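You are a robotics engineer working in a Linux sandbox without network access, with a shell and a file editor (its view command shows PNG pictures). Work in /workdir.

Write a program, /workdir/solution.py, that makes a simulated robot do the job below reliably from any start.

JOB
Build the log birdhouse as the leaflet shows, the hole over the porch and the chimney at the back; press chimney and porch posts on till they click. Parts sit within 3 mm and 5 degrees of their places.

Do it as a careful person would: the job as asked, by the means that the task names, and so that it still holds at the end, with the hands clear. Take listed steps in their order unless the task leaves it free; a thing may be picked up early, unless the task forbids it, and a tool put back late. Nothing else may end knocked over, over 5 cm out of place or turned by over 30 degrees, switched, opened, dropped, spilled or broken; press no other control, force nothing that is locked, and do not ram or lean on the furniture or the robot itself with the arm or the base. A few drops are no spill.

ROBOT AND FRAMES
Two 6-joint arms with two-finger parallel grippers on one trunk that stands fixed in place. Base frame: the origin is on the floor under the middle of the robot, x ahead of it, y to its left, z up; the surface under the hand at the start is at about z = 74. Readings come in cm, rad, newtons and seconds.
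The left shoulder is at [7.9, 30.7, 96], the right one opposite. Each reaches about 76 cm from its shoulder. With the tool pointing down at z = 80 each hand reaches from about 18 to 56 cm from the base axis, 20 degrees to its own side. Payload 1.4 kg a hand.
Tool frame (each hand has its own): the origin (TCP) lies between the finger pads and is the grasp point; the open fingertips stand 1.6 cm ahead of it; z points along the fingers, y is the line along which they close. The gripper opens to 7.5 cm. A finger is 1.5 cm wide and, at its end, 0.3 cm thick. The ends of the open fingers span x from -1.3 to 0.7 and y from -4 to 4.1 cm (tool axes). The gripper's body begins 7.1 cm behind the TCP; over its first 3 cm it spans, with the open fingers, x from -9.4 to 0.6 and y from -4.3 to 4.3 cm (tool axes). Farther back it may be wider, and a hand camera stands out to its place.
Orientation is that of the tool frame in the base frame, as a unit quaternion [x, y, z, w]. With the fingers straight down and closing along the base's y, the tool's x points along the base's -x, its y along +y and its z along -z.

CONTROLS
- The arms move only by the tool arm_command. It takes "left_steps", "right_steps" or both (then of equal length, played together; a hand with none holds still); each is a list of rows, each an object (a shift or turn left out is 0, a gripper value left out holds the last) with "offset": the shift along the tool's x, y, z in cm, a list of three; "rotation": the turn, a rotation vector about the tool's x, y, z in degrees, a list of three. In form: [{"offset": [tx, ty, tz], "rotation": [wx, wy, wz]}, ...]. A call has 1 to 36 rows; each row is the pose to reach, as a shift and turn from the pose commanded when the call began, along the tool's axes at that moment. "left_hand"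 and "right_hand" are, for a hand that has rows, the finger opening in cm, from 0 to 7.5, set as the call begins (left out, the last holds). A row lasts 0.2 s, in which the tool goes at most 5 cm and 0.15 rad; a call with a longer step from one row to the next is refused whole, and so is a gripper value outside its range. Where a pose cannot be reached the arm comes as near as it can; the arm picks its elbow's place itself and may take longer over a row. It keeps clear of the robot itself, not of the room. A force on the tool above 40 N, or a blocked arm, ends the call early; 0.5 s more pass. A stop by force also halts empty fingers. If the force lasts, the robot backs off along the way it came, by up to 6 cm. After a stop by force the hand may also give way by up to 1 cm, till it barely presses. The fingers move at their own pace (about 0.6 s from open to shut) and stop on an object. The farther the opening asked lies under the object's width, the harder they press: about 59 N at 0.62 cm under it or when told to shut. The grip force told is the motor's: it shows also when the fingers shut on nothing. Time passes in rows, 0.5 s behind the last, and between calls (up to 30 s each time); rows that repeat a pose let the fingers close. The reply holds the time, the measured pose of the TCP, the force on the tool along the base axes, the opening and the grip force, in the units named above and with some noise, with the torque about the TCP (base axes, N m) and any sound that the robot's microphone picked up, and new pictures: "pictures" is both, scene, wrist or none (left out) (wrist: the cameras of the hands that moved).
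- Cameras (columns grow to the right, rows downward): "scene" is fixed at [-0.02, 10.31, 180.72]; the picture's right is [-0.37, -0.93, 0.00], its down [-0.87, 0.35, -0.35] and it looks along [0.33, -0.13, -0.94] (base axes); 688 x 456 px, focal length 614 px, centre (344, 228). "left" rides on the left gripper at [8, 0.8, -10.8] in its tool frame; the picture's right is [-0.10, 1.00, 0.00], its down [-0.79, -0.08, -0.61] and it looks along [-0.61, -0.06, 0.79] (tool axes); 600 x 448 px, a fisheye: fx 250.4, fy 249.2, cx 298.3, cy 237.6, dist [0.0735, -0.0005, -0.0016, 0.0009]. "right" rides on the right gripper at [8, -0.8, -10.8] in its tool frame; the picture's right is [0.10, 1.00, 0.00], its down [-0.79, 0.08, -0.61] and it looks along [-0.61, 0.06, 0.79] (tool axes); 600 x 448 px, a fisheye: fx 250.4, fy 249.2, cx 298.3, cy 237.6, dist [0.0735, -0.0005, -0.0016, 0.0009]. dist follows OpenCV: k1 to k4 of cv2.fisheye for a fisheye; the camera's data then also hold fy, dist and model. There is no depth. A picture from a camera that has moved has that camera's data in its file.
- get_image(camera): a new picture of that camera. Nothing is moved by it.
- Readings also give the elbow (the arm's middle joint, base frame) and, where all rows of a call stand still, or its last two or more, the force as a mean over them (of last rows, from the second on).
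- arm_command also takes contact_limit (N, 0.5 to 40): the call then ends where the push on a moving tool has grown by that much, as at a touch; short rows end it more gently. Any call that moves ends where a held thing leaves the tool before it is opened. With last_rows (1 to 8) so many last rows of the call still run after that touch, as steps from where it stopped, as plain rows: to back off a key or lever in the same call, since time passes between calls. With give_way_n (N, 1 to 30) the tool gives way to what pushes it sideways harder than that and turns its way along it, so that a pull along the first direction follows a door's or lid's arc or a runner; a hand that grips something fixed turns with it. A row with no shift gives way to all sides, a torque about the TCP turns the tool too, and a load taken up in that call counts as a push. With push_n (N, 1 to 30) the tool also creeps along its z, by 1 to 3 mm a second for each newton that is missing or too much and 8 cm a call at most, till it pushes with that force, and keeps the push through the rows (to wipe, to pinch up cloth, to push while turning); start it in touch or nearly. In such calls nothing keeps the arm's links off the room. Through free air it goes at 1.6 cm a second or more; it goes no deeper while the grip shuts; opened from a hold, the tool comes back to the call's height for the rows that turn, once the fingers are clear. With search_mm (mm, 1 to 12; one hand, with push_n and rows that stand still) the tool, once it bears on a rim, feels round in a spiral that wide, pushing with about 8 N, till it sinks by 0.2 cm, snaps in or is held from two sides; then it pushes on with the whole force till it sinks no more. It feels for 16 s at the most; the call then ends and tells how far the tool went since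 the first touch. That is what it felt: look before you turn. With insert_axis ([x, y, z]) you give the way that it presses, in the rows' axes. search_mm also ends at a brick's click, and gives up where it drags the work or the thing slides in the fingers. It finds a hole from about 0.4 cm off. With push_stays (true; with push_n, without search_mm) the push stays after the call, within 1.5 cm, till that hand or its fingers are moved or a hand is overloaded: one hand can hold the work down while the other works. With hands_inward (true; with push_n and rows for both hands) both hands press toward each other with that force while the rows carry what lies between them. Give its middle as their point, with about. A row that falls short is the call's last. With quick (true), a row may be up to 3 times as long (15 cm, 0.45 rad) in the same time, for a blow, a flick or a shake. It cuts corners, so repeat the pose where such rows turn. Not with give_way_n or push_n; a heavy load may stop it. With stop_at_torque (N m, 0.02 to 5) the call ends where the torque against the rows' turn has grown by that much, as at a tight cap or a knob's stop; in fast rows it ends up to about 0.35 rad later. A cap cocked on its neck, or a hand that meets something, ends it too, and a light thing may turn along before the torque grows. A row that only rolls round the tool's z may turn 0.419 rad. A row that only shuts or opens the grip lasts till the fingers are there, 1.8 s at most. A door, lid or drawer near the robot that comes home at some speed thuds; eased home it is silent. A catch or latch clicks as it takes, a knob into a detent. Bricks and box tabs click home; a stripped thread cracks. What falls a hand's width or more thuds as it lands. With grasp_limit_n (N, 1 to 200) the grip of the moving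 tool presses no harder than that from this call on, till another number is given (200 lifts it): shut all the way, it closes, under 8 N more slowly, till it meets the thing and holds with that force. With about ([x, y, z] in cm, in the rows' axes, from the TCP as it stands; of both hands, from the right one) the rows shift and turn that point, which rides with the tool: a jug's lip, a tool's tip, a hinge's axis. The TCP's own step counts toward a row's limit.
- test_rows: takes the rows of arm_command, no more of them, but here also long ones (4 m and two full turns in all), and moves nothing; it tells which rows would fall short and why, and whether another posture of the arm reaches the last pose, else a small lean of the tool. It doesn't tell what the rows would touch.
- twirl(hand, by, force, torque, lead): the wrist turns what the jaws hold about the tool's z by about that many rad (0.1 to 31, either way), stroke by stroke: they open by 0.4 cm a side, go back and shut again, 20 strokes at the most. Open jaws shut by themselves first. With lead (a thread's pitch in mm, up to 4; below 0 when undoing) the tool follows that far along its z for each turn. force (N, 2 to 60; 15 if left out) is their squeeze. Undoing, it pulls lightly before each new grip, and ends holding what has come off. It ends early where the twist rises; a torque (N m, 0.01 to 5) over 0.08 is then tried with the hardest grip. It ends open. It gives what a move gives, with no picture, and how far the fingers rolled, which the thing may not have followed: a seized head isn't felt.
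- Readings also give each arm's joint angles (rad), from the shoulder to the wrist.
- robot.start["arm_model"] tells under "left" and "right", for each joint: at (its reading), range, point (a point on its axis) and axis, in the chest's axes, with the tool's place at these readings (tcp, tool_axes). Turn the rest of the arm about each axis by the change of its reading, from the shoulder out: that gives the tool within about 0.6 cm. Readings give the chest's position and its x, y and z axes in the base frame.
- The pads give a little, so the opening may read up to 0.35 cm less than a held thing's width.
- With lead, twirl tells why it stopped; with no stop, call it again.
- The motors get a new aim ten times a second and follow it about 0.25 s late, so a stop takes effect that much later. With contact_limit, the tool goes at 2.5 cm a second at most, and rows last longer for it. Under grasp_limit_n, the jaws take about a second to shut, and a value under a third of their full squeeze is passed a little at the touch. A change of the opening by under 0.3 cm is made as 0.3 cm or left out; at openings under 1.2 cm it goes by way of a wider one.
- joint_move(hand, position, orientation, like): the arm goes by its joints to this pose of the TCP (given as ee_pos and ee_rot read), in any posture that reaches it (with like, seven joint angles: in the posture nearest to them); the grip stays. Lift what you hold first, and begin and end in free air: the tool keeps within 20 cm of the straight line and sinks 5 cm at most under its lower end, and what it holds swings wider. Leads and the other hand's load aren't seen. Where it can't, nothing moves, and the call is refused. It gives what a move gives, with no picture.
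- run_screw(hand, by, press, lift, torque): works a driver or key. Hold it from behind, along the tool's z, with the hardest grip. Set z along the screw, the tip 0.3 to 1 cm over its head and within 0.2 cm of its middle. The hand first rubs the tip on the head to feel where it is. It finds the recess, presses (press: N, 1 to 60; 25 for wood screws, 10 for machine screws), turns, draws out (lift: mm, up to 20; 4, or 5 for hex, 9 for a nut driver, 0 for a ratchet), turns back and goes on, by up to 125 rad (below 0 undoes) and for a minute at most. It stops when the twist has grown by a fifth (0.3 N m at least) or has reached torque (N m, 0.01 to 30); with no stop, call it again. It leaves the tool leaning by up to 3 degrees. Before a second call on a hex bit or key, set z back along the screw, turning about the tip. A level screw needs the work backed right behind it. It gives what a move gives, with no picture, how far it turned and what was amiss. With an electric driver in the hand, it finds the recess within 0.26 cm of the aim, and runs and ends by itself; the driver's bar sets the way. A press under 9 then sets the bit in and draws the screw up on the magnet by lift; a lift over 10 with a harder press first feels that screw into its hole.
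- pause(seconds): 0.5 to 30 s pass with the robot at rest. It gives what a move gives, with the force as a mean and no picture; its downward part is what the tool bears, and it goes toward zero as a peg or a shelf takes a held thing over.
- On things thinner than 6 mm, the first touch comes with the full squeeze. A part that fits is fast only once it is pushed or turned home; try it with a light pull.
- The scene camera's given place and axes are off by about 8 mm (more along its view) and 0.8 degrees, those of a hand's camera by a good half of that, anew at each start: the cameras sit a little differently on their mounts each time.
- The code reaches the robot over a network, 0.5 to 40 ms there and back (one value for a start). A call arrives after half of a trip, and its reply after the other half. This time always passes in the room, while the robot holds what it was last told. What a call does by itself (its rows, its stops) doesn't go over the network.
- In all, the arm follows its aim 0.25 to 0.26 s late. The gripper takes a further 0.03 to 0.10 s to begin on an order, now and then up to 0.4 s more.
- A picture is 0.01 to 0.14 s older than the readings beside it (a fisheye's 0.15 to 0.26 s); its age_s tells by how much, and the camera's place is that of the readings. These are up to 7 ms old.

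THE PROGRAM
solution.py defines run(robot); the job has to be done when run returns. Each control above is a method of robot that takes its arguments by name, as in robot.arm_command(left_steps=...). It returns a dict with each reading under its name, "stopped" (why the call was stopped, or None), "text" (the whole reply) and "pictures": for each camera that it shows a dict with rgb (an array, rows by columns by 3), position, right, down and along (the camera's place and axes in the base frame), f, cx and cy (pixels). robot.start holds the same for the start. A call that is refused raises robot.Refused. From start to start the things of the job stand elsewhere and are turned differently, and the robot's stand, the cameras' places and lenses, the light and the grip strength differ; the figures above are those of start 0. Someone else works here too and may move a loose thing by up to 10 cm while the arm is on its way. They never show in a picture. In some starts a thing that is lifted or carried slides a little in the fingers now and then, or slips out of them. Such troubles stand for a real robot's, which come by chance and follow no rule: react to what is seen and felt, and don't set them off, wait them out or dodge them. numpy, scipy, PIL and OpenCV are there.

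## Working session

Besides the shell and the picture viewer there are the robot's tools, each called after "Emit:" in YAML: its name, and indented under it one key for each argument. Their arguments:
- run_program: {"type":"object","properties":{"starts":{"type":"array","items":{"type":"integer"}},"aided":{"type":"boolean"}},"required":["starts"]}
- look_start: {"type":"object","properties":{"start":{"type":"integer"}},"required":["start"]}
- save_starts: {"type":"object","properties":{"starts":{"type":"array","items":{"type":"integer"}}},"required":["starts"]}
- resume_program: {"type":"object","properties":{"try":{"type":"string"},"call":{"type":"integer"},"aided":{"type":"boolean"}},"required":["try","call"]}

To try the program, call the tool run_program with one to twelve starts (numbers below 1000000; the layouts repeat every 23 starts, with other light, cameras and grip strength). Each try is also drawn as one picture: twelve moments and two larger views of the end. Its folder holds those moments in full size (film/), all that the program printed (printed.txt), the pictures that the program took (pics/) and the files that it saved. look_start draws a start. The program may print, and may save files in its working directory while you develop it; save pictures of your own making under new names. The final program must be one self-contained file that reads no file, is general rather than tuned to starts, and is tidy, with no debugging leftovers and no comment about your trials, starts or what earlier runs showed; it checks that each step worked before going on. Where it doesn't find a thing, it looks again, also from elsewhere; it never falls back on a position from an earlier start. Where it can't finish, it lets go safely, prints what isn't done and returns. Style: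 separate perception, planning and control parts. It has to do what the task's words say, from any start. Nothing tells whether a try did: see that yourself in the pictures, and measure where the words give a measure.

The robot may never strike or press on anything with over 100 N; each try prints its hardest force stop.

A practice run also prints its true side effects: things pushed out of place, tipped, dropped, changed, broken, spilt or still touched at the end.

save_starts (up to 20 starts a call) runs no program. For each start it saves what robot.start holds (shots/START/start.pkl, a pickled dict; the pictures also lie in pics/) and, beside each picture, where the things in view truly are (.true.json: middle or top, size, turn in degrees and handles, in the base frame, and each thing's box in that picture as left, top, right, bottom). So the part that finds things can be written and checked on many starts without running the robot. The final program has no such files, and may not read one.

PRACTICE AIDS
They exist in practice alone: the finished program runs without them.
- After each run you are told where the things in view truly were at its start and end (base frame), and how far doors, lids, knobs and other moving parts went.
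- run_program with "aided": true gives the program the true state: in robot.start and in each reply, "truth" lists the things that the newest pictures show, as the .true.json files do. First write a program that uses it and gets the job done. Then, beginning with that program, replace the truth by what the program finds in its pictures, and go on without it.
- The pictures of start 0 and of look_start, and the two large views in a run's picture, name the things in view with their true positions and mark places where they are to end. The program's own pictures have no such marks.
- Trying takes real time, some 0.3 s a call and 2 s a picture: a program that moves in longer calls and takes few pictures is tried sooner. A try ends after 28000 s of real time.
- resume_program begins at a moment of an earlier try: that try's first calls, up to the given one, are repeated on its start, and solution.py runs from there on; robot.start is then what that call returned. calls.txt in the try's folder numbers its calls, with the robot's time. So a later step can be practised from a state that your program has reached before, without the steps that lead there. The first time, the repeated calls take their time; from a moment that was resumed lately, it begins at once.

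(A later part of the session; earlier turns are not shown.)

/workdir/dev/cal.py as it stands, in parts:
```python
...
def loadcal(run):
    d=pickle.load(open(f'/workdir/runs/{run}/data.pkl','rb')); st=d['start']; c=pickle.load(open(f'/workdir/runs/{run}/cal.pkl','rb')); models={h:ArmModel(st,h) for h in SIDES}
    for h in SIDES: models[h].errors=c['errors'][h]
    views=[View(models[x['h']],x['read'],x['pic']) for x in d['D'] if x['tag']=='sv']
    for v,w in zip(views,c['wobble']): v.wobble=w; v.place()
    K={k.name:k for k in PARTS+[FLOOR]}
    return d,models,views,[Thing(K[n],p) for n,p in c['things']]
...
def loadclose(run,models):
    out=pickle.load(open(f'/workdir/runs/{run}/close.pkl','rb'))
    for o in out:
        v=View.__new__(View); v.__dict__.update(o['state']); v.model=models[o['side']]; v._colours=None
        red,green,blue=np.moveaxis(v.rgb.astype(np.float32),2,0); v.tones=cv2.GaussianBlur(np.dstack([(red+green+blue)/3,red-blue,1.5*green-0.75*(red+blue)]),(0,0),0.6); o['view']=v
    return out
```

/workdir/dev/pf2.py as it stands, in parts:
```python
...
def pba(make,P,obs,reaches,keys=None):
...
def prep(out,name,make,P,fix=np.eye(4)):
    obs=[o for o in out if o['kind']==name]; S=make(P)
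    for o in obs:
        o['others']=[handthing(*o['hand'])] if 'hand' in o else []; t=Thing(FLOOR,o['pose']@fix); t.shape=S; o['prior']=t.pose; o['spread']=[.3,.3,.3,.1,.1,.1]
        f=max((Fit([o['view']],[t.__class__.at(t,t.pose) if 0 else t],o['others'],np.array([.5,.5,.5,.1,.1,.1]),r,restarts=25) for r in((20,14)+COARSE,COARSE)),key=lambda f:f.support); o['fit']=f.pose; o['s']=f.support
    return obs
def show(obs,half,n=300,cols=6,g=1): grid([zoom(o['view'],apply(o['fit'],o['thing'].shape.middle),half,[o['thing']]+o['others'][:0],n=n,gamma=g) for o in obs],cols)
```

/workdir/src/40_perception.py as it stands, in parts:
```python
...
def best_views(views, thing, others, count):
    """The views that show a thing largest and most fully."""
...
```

View /tmp/m1.png

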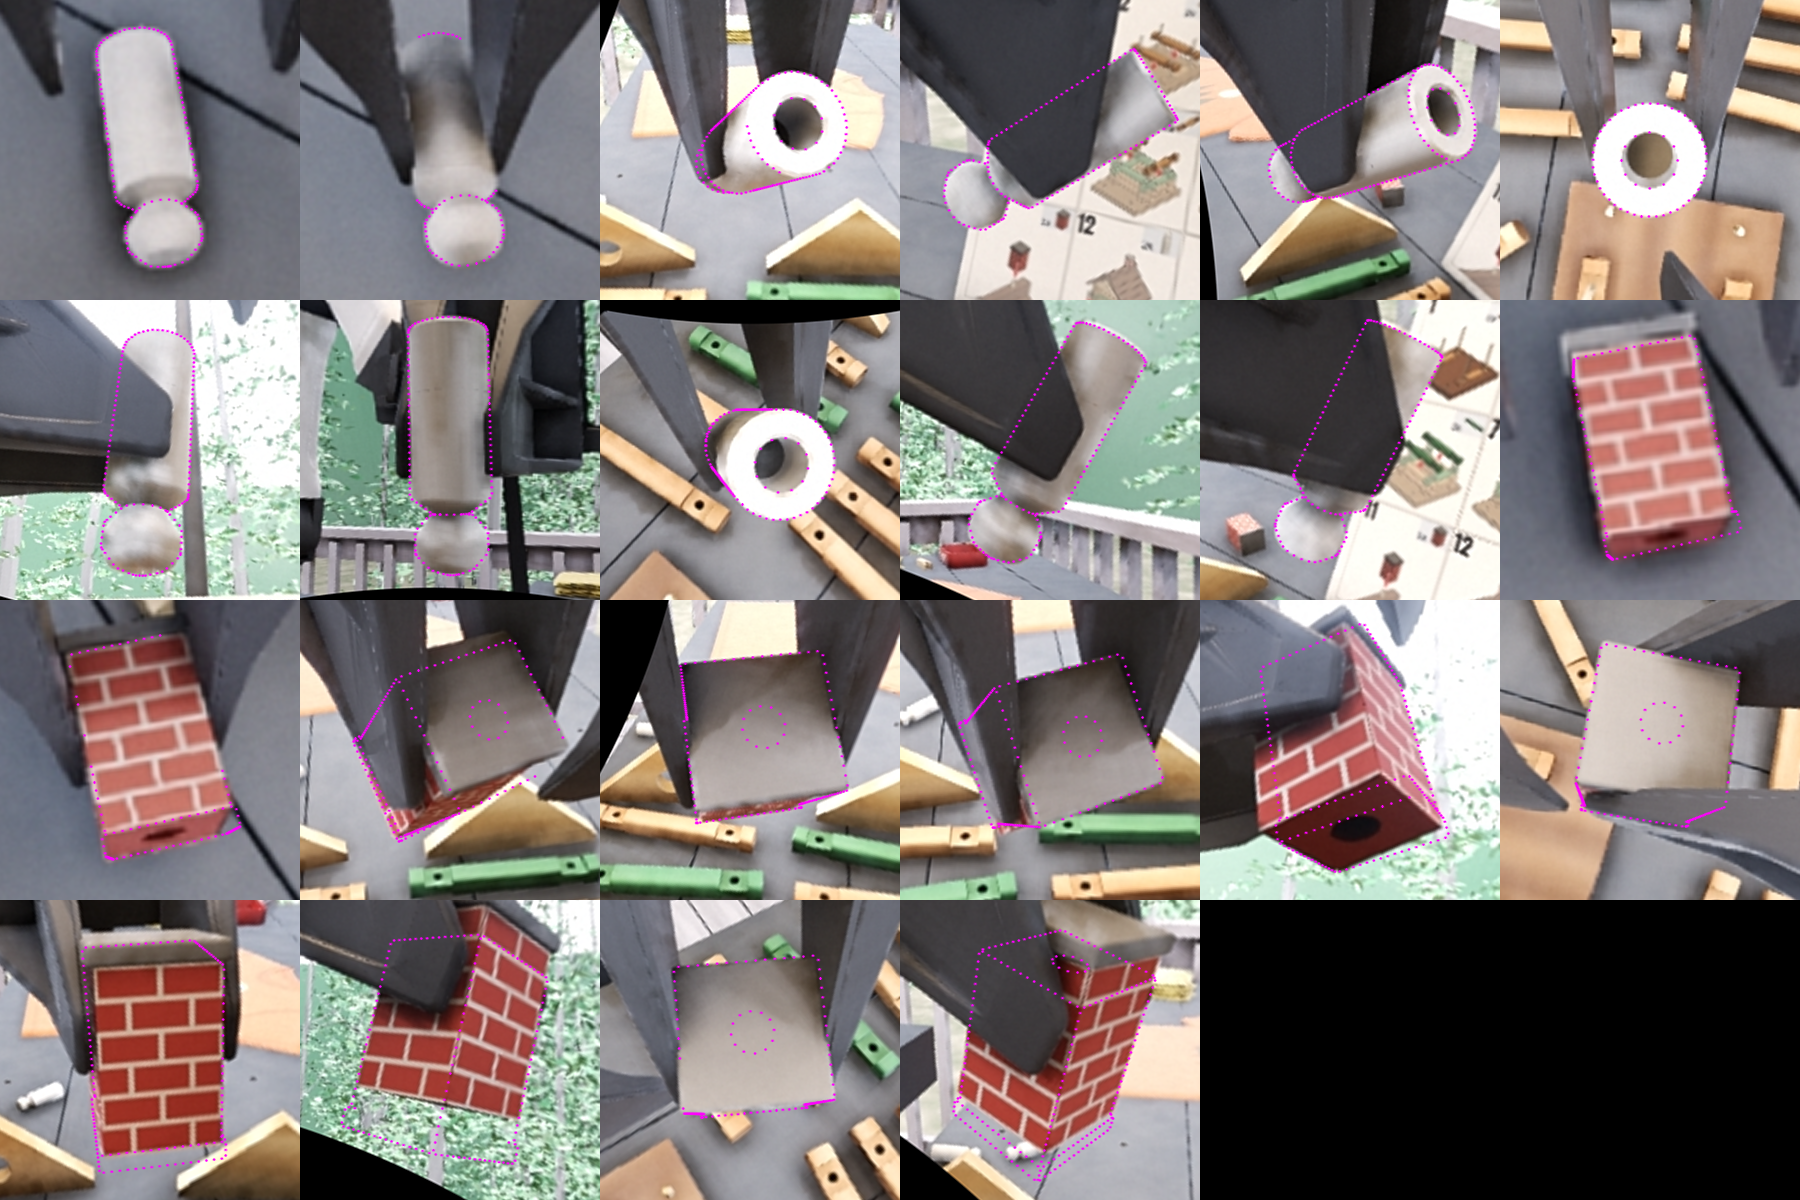

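```bash
cd /workdir; cat > /tmp/t.py <<'E'
from pf2 import *
d,models,views,things=loadcal('010_start0'); out=loadclose('016_start0',models)
P=dict(a=1.1,h=3.3,H=3.7,b=1.27,hr=.38); b=prep(out,'chimney',chimney,P); pba(chimney,P,b,(8,6,5,4,3,3,2,2,2))
out=loadclose('017_start0',models)
P=dict(L=7.8,h0=.85,h=7.34,w=.8,hx=5.5,hr=.38,ez=3.0,er=1.4); g=prep(out,'gable',gable,P); pba(gable,P,g,(8,6,5,4,3,3,2,2,2))
show(b,3,n=200,cols=9); A=cv2.imread('/tmp/m1.png')[:200]
P=dict(ang=40,xe=9.3,t=.5,L=7.6,d0=0,dp=2.9,s=.15,bw=.9,bl=7.6,bz=8.2,zt=10.,pr=.28,pz=11.1,py=3.8,kl=3.2,kb=2.7,kz=5.8,kh=.9,kw=.4)
r=prep(out,'roof',roof,P)
for run in ('010_start0','010_start1','010_start3','010_start13','011_start7'):
    d,models,views,things=loadcal(run); t=[t for t in things if t.kind is ROOF][0]; oth=[o for o in things if o is not t]
    for v in best_views(views,t,oth,4): r.append(dict(view=v,fit=t.pose,prior=t.pose,others=oth,spread=[.3,.3,.08,.003,.003,.03]))
pba(roof,P,r,(8,6,6,5,5,4,4,3,3,2,2,2))
show(r[:12],12,n=450,cols=4,g=.75); cv2.imwrite('/tmp/m1.png',np.vstack([A,cv2.imread('/tmp/m1.png')]))
E
./py /tmp/t.py
```

```text
{'a': 1.105, 'h': 3.28, 'H': 3.693, 'b': 1.232, 'hr': 0.412} [0.94 0.88 0.84 0.84 0.81 0.94 0.8  0.78 0.85 0.71 0.83]
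{'a': 0.009, 'h': 0.028, 'H': 0.031, 'b': 0.012, 'hr': 0.019}
{'L': 7.826, 'h0': 0.796, 'h': 7.33, 'w': 0.808, 'hx': 5.536, 'hr': 0.362, 'ez': 2.797, 'er': 1.384} [0.95 0.98 0.98 0.92 0.94 0.97 0.92 0.95]
{'L': 0.046, 'h0': 0.033, 'h': 0.051, 'w': 0.007, 'hx': 0.039, 'hr': 0.011, 'ez': 0.033, 'er': 0.016}
{'ang': 40.002, 'xe': 9.234, 't': 0.548, 'L': 7.608, 'd0': 0.103, 'dp': 2.806, 's': 0.239, 'bw': 0.883, 'bl': 7.683, 'bz': 7.805, 'zt': 9.743, 'pr': 0.348, 'pz': 11.002, 'py': 3.879, 'kl': 3.265, 'kb': 2.776, 'kz': 5.396, 'kh': 0.892, 'kw': 0.398} [0.77 0.74 0.77 0.53 0.7  0.63 0.59 0.44 0.71 0.78 0.84 0.88 0.83 0.91 0.85 0.91 0.81 0.84 0.86 0.92 0.75 0.71 0.76 0.88 0.82 0.76 0.8  0.87]
{'ang': 0.058, 'xe': 0.01, 't': 0.01, 'L': 0.007, 'd0': 0.009, 'dp': 0.003, 's': 0.012, 'bw': 0.004, 'bl': 0.01, 'bz': 0.019, 'zt': 0.012, 'pr': 0.009, 'pz': 0.033, 'py': 0.012, 'kl': 0.083, 'kb': 0.101, 'kz': 0.028, 'kh': 0.188, 'kw': 0.012}
```

View /tmp/m1.png

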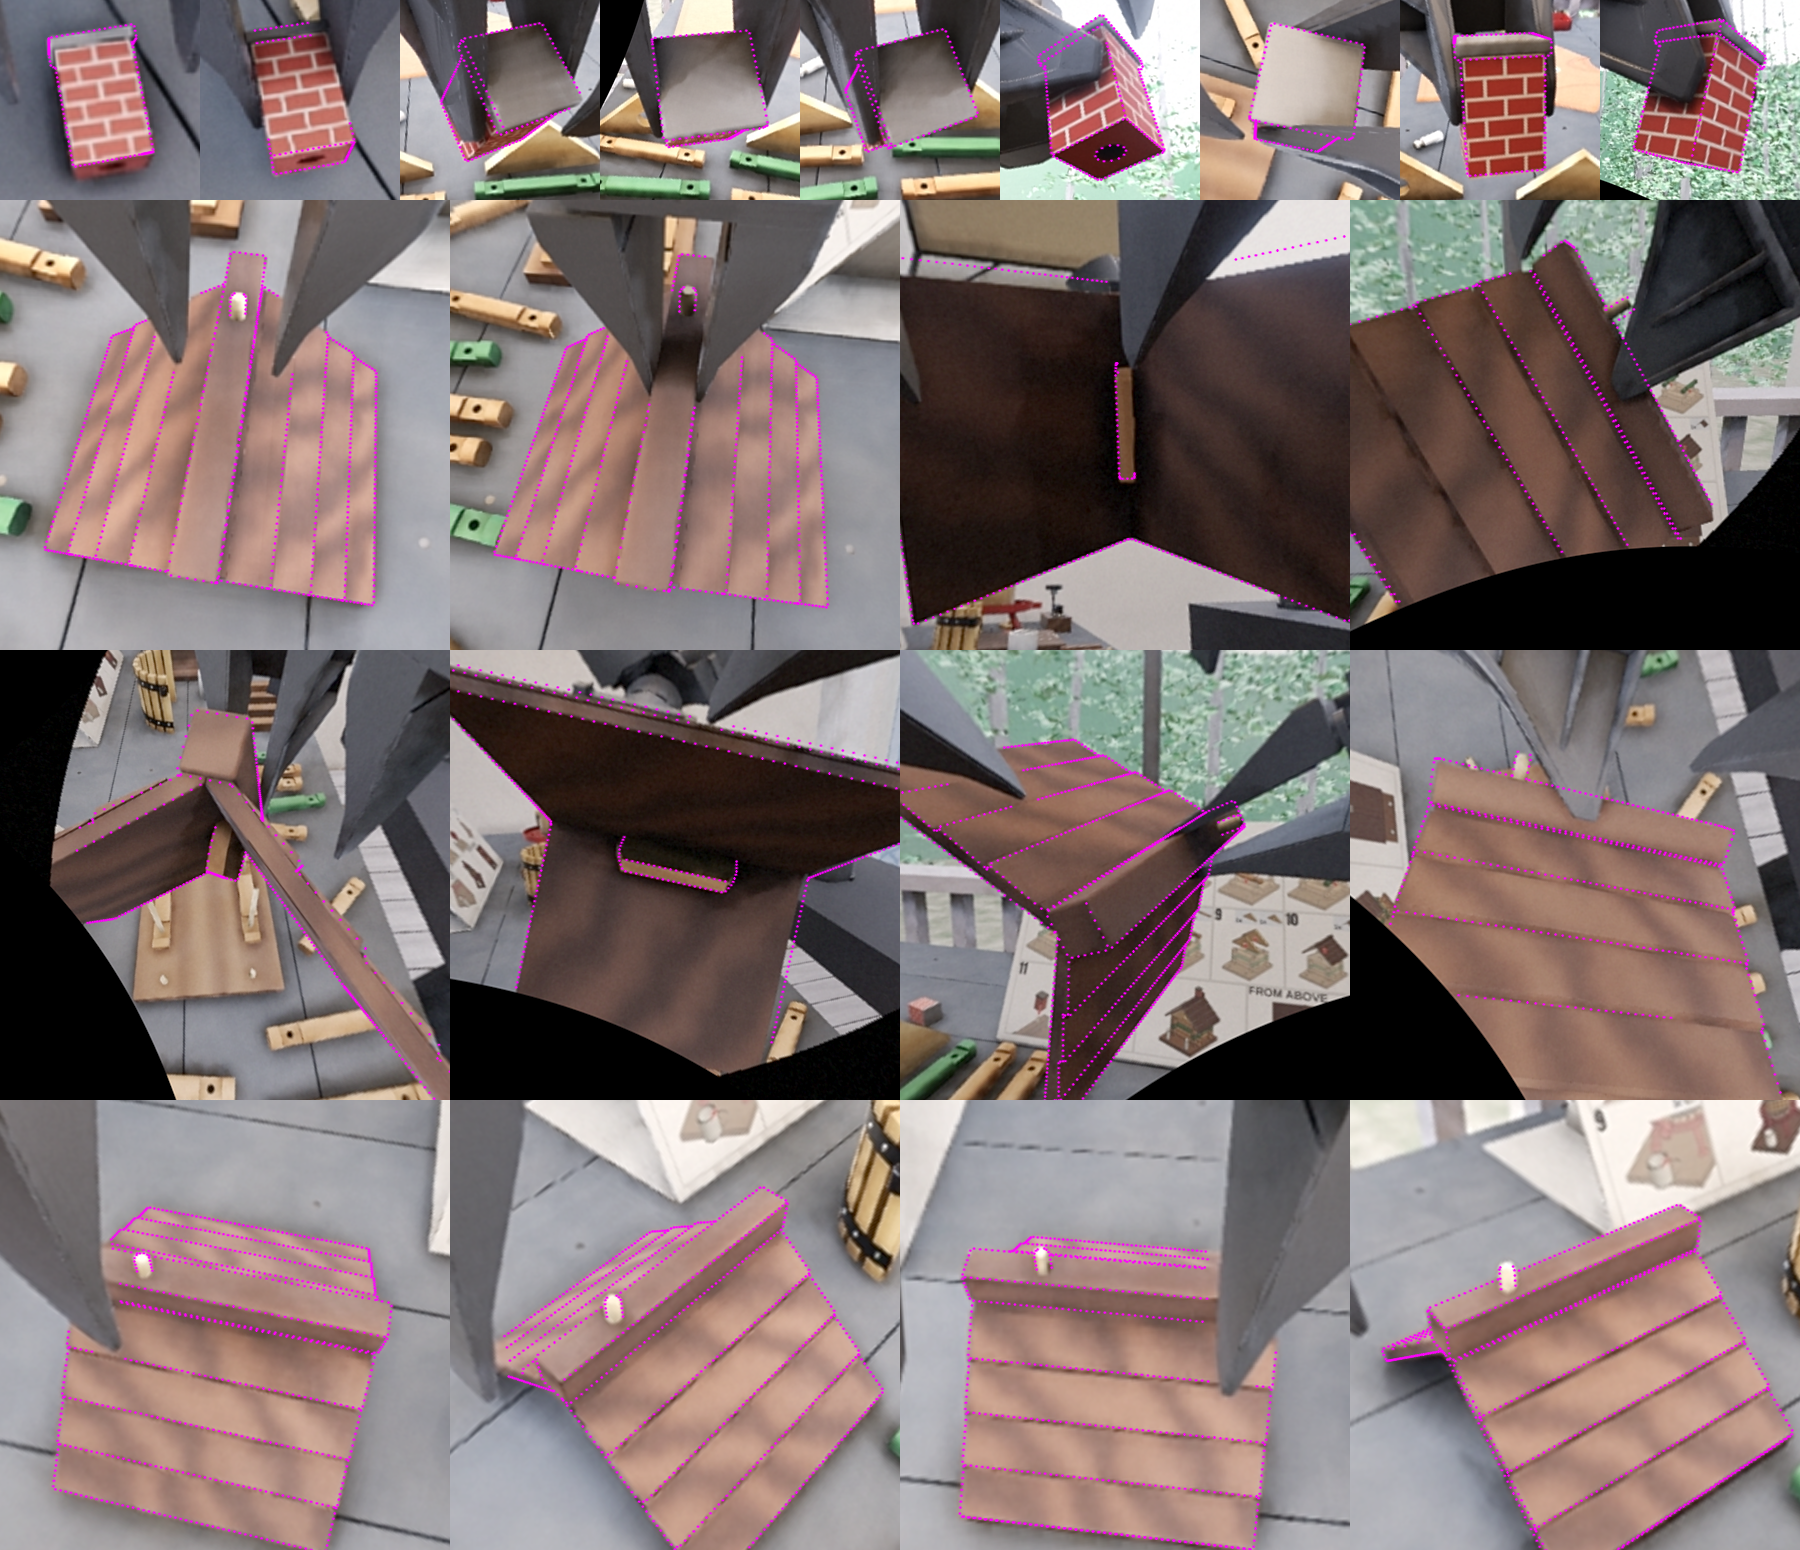

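```bash
cd /workdir && ls -la . src dev runs && wc -l src/* dev/*.py && cat src/10_geometry.py
```

```text
.:
total 40
drwxr-xr-x  8 agent agent 4096 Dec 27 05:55 .
drwxr-xr-x 22 root  root  4096 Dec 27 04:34 ..
drwxr-xr-x  3 agent agent 4096 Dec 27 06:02 dev
drwxr-xr-x  2 agent agent 4096 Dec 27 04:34 pics
-rwxr-xr-x  1 agent agent  132 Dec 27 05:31 py
drwxr-xr-x 35 agent agent 4096 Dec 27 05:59 runs
drwxr-xr-x 25 agent agent 4096 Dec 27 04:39 shots
-rw-r--r--  1 agent agent 3787 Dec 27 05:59 solution.py
drwxr-xr-x  2 agent agent 4096 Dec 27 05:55 src
drwxr-xr-x  3 agent agent 4096 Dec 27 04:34 start0

dev:
total 88
drwxr-xr-x 3 agent agent 4096 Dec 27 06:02 .
drwxr-xr-x 8 agent agent 4096 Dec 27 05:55 ..
drwxr-xr-x 2 agent agent 4096 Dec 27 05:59 __pycache__
-rw-r--r-- 1 agent agent 5561 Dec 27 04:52 ba0.py
-rw-r--r-- 1 agent agent 3182 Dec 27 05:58 cal.py
-rw-r--r-- 1 agent agent  229 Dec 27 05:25 calall.sh
-rw-r--r-- 1 agent agent 1130 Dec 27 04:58 crop.py
-rw-r--r-- 1 agent agent 2249 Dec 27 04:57 ex.py
-rw-r--r-- 1 agent agent 3405 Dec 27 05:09 fingerfit.py
-rw-r--r-- 1 agent agent 1563 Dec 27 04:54 kfit.py
-rw-r--r-- 1 agent agent 2554 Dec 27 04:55 kfit2.py
-rw-r--r-- 1 agent agent 4235 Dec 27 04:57 kin.py
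-rw-r--r-- 1 agent agent 1569 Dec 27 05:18 lib.py
-rw-r--r-- 1 agent agent 2896 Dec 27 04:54 mod0.py
-rw-r--r-- 1 agent agent  684 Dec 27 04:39 mont.py
-rw-r--r-- 1 agent agent 2510 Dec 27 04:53 pf.py
-rw-r--r-- 1 agent agent 3742 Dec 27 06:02 pf2.py
-rw-r--r-- 1 agent agent  706 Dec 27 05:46 survey_solution.py
-rw-r--r-- 1 agent agent 6996 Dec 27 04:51 vis0.py

runs:
total 140
drwxr-xr-x 35 agent agent 4096 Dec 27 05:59 .
drwxr-xr-x  8 agent agent 4096 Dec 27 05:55 ..
drwxr-xr-x  3 agent agent 4096 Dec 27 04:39 003_start1
drwxr-xr-x  4 agent agent 4096 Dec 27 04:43 004_start0
drwxr-xr-x  4 agent agent 4096 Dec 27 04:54 005_start0
drwxr-xr-x  4 agent agent 4096 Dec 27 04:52 005_start1
drwxr-xr-x  4 agent agent 4096 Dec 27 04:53 005_start12
drwxr-xr-x  4 agent agent 4096 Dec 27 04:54 005_start14
drwxr-xr-x  4 agent agent 4096 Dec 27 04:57 006_start1
drwxr-xr-x  4 agent agent 4096 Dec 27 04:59 007_start1
drwxr-xr-x  4 agent agent 4096 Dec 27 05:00 008_start1
drwxr-xr-x  4 agent agent 4096 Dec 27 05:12 009_start2
drwxr-xr-x  4 agent agent 4096 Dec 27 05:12 009_start7
drwxr-xr-x  4 agent agent 4096 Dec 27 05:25 010_start0
drwxr-xr-x  4 agent agent 4096 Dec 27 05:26 010_start1
drwxr-xr-x  4 agent agent 4096 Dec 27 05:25 010_start10
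drwxr-xr-x  4 agent agent 4096 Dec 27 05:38 010_start13
drwxr-xr-x  4 agent agent 4096 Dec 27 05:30 010_start2
drwxr-xr-x  4 agent agent 4096 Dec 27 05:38 010_start20
drwxr-xr-x  4 agent agent 4096 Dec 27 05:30 010_start3
drwxr-xr-x  4 agent agent 4096 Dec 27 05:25 010_start5
drwxr-xr-x  4 agent agent 4096 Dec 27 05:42 011_start11
drwxr-xr-x  4 agent agent 4096 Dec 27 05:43 011_start12
drwxr-xr-x  4 agent agent 4096 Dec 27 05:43 011_start14
drwxr-xr-x  4 agent agent 4096 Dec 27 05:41 011_start4
drwxr-xr-x  4 agent agent 4096 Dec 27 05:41 011_start6
drwxr-xr-x  4 agent agent 4096 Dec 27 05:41 011_start7
drwxr-xr-x  4 agent agent 4096 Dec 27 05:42 011_start8
drwxr-xr-x  4 agent agent 4096 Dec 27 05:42 011_start9
drwxr-xr-x  3 agent agent 4096 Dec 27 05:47 012_start0
drwxr-xr-x  3 agent agent 4096 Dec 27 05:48 013_start0
drwxr-xr-x  3 agent agent 4096 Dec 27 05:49 014_start0
drwxr-xr-x  4 agent agent 4096 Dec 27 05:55 015_start0
drwxr-xr-x  4 agent agent 4096 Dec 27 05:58 016_start0
drwxr-xr-x  4 agent agent 4096 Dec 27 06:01 017_start0

src:
total 80
drwxr-xr-x 2 agent agent  4096 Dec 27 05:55 .
drwxr-xr-x 8 agent agent  4096 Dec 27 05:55 ..
-rw-r--r-- 1 agent agent  7818 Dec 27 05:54 10_geometry.py
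-rw-r--r-- 1 agent agent  4658 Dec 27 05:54 20_kit.py
-rw-r--r-- 1 agent agent  9065 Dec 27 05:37 30_robot.py
-rw-r--r-- 1 agent agent 26554 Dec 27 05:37 40_perception.py
-rw-r--r-- 1 agent agent  9147 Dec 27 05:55 50_planning.py
-rw-r--r-- 1 agent agent  3780 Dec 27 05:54 60_control.py
   204 src/10_geometry.py
   108 src/20_kit.py
   172 src/30_robot.py
   524 src/40_perception.py
   187 src/50_planning.py
    84 src/60_control.py
   104 dev/ba0.py
    41 dev/cal.py
    17 dev/crop.py
    33 dev/ex.py
    51 dev/fingerfit.py
    28 dev/kfit.py
    38 dev/kfit2.py
    74 dev/kin.py
    21 dev/lib.py
    49 dev/mod0.py
    13 dev/mont.py
    38 dev/pf.py
    41 dev/pf2.py
    12 dev/survey_solution.py
   118 dev/vis0.py
  1957 total
"""Builds the log birdhouse with two arms and their wrist cameras.

Lengths are in cm, angles in rad, poses are 4x4 matrices in the base frame.
The parts, in order: geometry, the kit's and the robot's models, perception,
planning, control, and the job itself.
"""
import itertools

import cv2
import numpy as np
from scipy.sparse.csgraph import dijkstra
from scipy.spatial import ConvexHull
from scipy.spatial.transform import Rotation

DEG = np.pi / 180
X, Y, Z = 0, 1, 2


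class Trouble(Exception):
    """A step did not work out; the message tells what was seen or felt."""


# =============================================================================
# Geometry
# =============================================================================

def turn(axis, angle):
    """Rotation matrices about a coordinate axis."""
    angle = np.asarray(angle, float)
    i, j = (axis + 1) % 3, (axis + 2) % 3
    R = np.zeros(angle.shape + (3, 3))
    R[..., axis, axis] = 1
    R[..., i, i] = R[..., j, j] = np.cos(angle)
    R[..., j, i] = np.sin(angle)
    R[..., i, j] = -np.sin(angle)
    return R


def pose(R=np.eye(3), p=(0, 0, 0)):
    R, p = np.asarray(R, float), np.asarray(p, float)
    M = np.zeros(np.broadcast_shapes(R.shape[:-2], p.shape[:-1]) + (4, 4))
    M[..., :3, :3], M[..., :3, 3], M[..., 3, 3] = R, p, 1
    return M


def shift(x=0.0, y=0.0, z=0.0):
    return pose(p=(x, y, z))


def raised(M, height):
    return pose(p=np.multiply.outer(height, (0, 0, 1))) @ M


def spin(axis, angle):
    return pose(turn(axis, angle))


def inverse(M):
    R = np.swapaxes(M[..., :3, :3], -1, -2)
    return pose(R, -(R @ M[..., :3, 3:])[..., 0])


def apply(M, points):
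    """Points moved by a pose, or by each pose of a stack."""
    points = np.asarray(points, float)
    moved = points @ np.swapaxes(M[..., :3, :3], -1, -2)
    return moved + (M[..., :3, 3] if points.ndim == 1 else M[..., None, :3, 3])


def from_twist(d):
    return pose(Rotation.from_rotvec(d[..., 3:]).as_matrix(), d[..., :3])


def to_twist(M):
    return np.concatenate([M[..., :3, 3], Rotation.from_matrix(M[..., :3, :3]).as_rotvec()], -1)


def adjoint(M):
    """Carries a small twist from the frame M into M's parent frame."""
    R = M[:3, :3]
    return np.block([[R, np.cross(M[:3, 3], R.T).T], [np.zeros((3, 3)), R]])


def gap(A, B):
    """Distance and angle between two poses."""
    d = to_twist(inverse(A) @ B)
    return norm(d[..., :3]), norm(d[..., 3:])


def between(A, B, shares):
    """Poses on the straight way from A to B."""
    return A @ from_twist(np.outer(shares, to_twist(inverse(A) @ B)))


def norm(v):
    return np.linalg.norm(v, axis=-1)


def unit(v):
    return v / (norm(v)[..., None] + 1e-12)


def prism(profile, axis, low, high):
    return np.vstack([np.insert(np.array(profile, float), axis, v, axis=1) for v in (low, high)])


def block(x0, x1, y0, y1, z0, z1):
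    return prism([(x0, y0), (x1, y0), (x1, y1), (x0, y1)], Z, z0, z1)


def turned(profile, centre=(0, 0), sides=12):
    """Corners of a round piece; the profile lists (radius, height)."""
    angles = (np.arange(sides) + 0.5) * 2 * np.pi / sides
    ring = np.c_[np.cos(angles), np.sin(angles)] / np.cos(np.pi / sides)
    return np.vstack([np.insert(r * ring + centre, Z, z, axis=1) for r, z in profile])


class Shape:
    """A solid made of convex pieces, with points sampled along its edges.

    Rims are the round edges of holes, as (centre, normal, radius).
    """

    def __init__(self, pieces, rims=(), step=0.3):
        self.pieces = [np.array(p, float) for p in pieces]
        faces = [self._faces(p) for p in self.pieces]
        most = max(map(len, faces))
        self.faces = np.array([np.vstack([f] + [f[:1]] * (most - len(f))) for f in faces])
        self.boxes = np.array([(p.min(0), p.max(0)) for p in self.pieces])
        self.low, self.high = self.boxes[:, 0].min(0), self.boxes[:, 1].max(0)
        self.middle = (self.low + self.high) / 2
        self.corners = np.vstack(self.pieces)
        self.radius = norm(self.corners - self.middle).max()
        rows = [row for k, f in enumerate(faces) for row in self._edge_samples(k, f, step)]
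        rows += [row for rim in rims for row in self._rim_samples(*rim)]
        self.points, self.tangents, self.left, self.right = np.swapaxes(np.array(rows), 0, 1)
        bend = (self.left * self.right).sum(1)
        self.rim = bend > 0.9999
        self.sharp = self.rim | (bend < np.cos(55 * DEG))

    @staticmethod
    def _faces(corners):
        faces = []
        for face in ConvexHull(corners).equations:
            if all(np.abs(face - other).max() > 1e-3 for other in faces):
                faces.append(face)
        return np.array(faces)

    def _edge_samples(self, k, faces, step):
        corners, others = self.pieces[k], np.delete(self.faces, k, axis=0)
        touching = np.abs(corners @ faces[:, :3].T + faces[:, 3]) < 1e-3
        for i, j in itertools.combinations(range(len(faces)), 2):
            ends = corners[touching[:, i] & touching[:, j]]
            if len(ends) < 2:
                continue
            a, b = faces[i, :3], faces[j, :3]
            along = unit(np.cross(a, b))
            first, last = ends[np.argmin(ends @ along)], ends[np.argmax(ends @ along)]
            count = int(norm(last - first) / step + 0.5)
            points = first + np.outer(np.arange(count) + 0.5, last - first) / max(count, 1)
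            for u, v in ((a, b), (b, a)):
                beyond = points + 0.02 * unit(v - u * (u @ v)) - 0.004 * u
                outside = (others[..., :3] @ beyond.T + others[..., 3:]).max(1) > 0
                points = points[outside.all(0)]
            for point in points:
                yield point, along, a, b

    @staticmethod
    def _rim_samples(centre, normal, radius):
        normal = np.array(normal, float)
        a = unit(np.cross(normal, (0.3, 0.5, 0.7)))
        for angle in np.linspace(0, 2 * np.pi, max(12, int(20 * radius)), endpoint=False):
            out = a * np.cos(angle) + np.cross(normal, a) * np.sin(angle)
            yield centre + radius * out, np.cross(normal, out), normal, normal

    def distance(self, points, limit):
        """Lower bound of the distance to points given in the shape's frame, up to a limit for each."""
        result = np.zeros(len(points)) + limit
        close = np.flatnonzero(np.maximum(self.low - points, points - self.high).max(1) < result)
        for faces, (low, high) in zip(self.faces, self.boxes) if len(close) else ():
            beyond = np.maximum(low - points[close], points[close] - high)
            inside = beyond.max(1) < result[close]
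            near, to_box = close[inside], norm(np.maximum(beyond[inside], 0))
            to_faces = (points[near] @ faces[:, :3].T + faces[:, 3]).max(1)
            result[near] = np.minimum(result[near], np.where(to_box > 0, np.maximum(to_faces, to_box), to_faces))
        return result

    def hides(self, eye, points, grow, short):
        """Which points the shape hides from the eye, all in the shape's frame."""
        length = norm(points - eye)
        rays = unit(points - eye) + 1e-9
        a, b = (self.low - grow - eye) / rays, (self.high + grow - eye) / rays
        enter, leave = np.minimum(a, b).max(1), np.maximum(a, b).min(1)
        near = np.flatnonzero((enter < leave) & (enter < length) & (leave > 0))
        hidden = np.zeros(len(points), bool)
        if len(near):
            slope = self.faces[..., :3] @ rays[near].T
            reach = (grow - self.faces[..., :3] @ eye - self.faces[..., 3])[..., None] / slope
            enter = np.where(slope < 0, reach, 0).max(1)
            leave = np.where(slope > 0, reach, np.inf).min(1)
            hidden[near] = (enter < np.minimum(leave, length[near] - short)).any(0)
        return hidden
```

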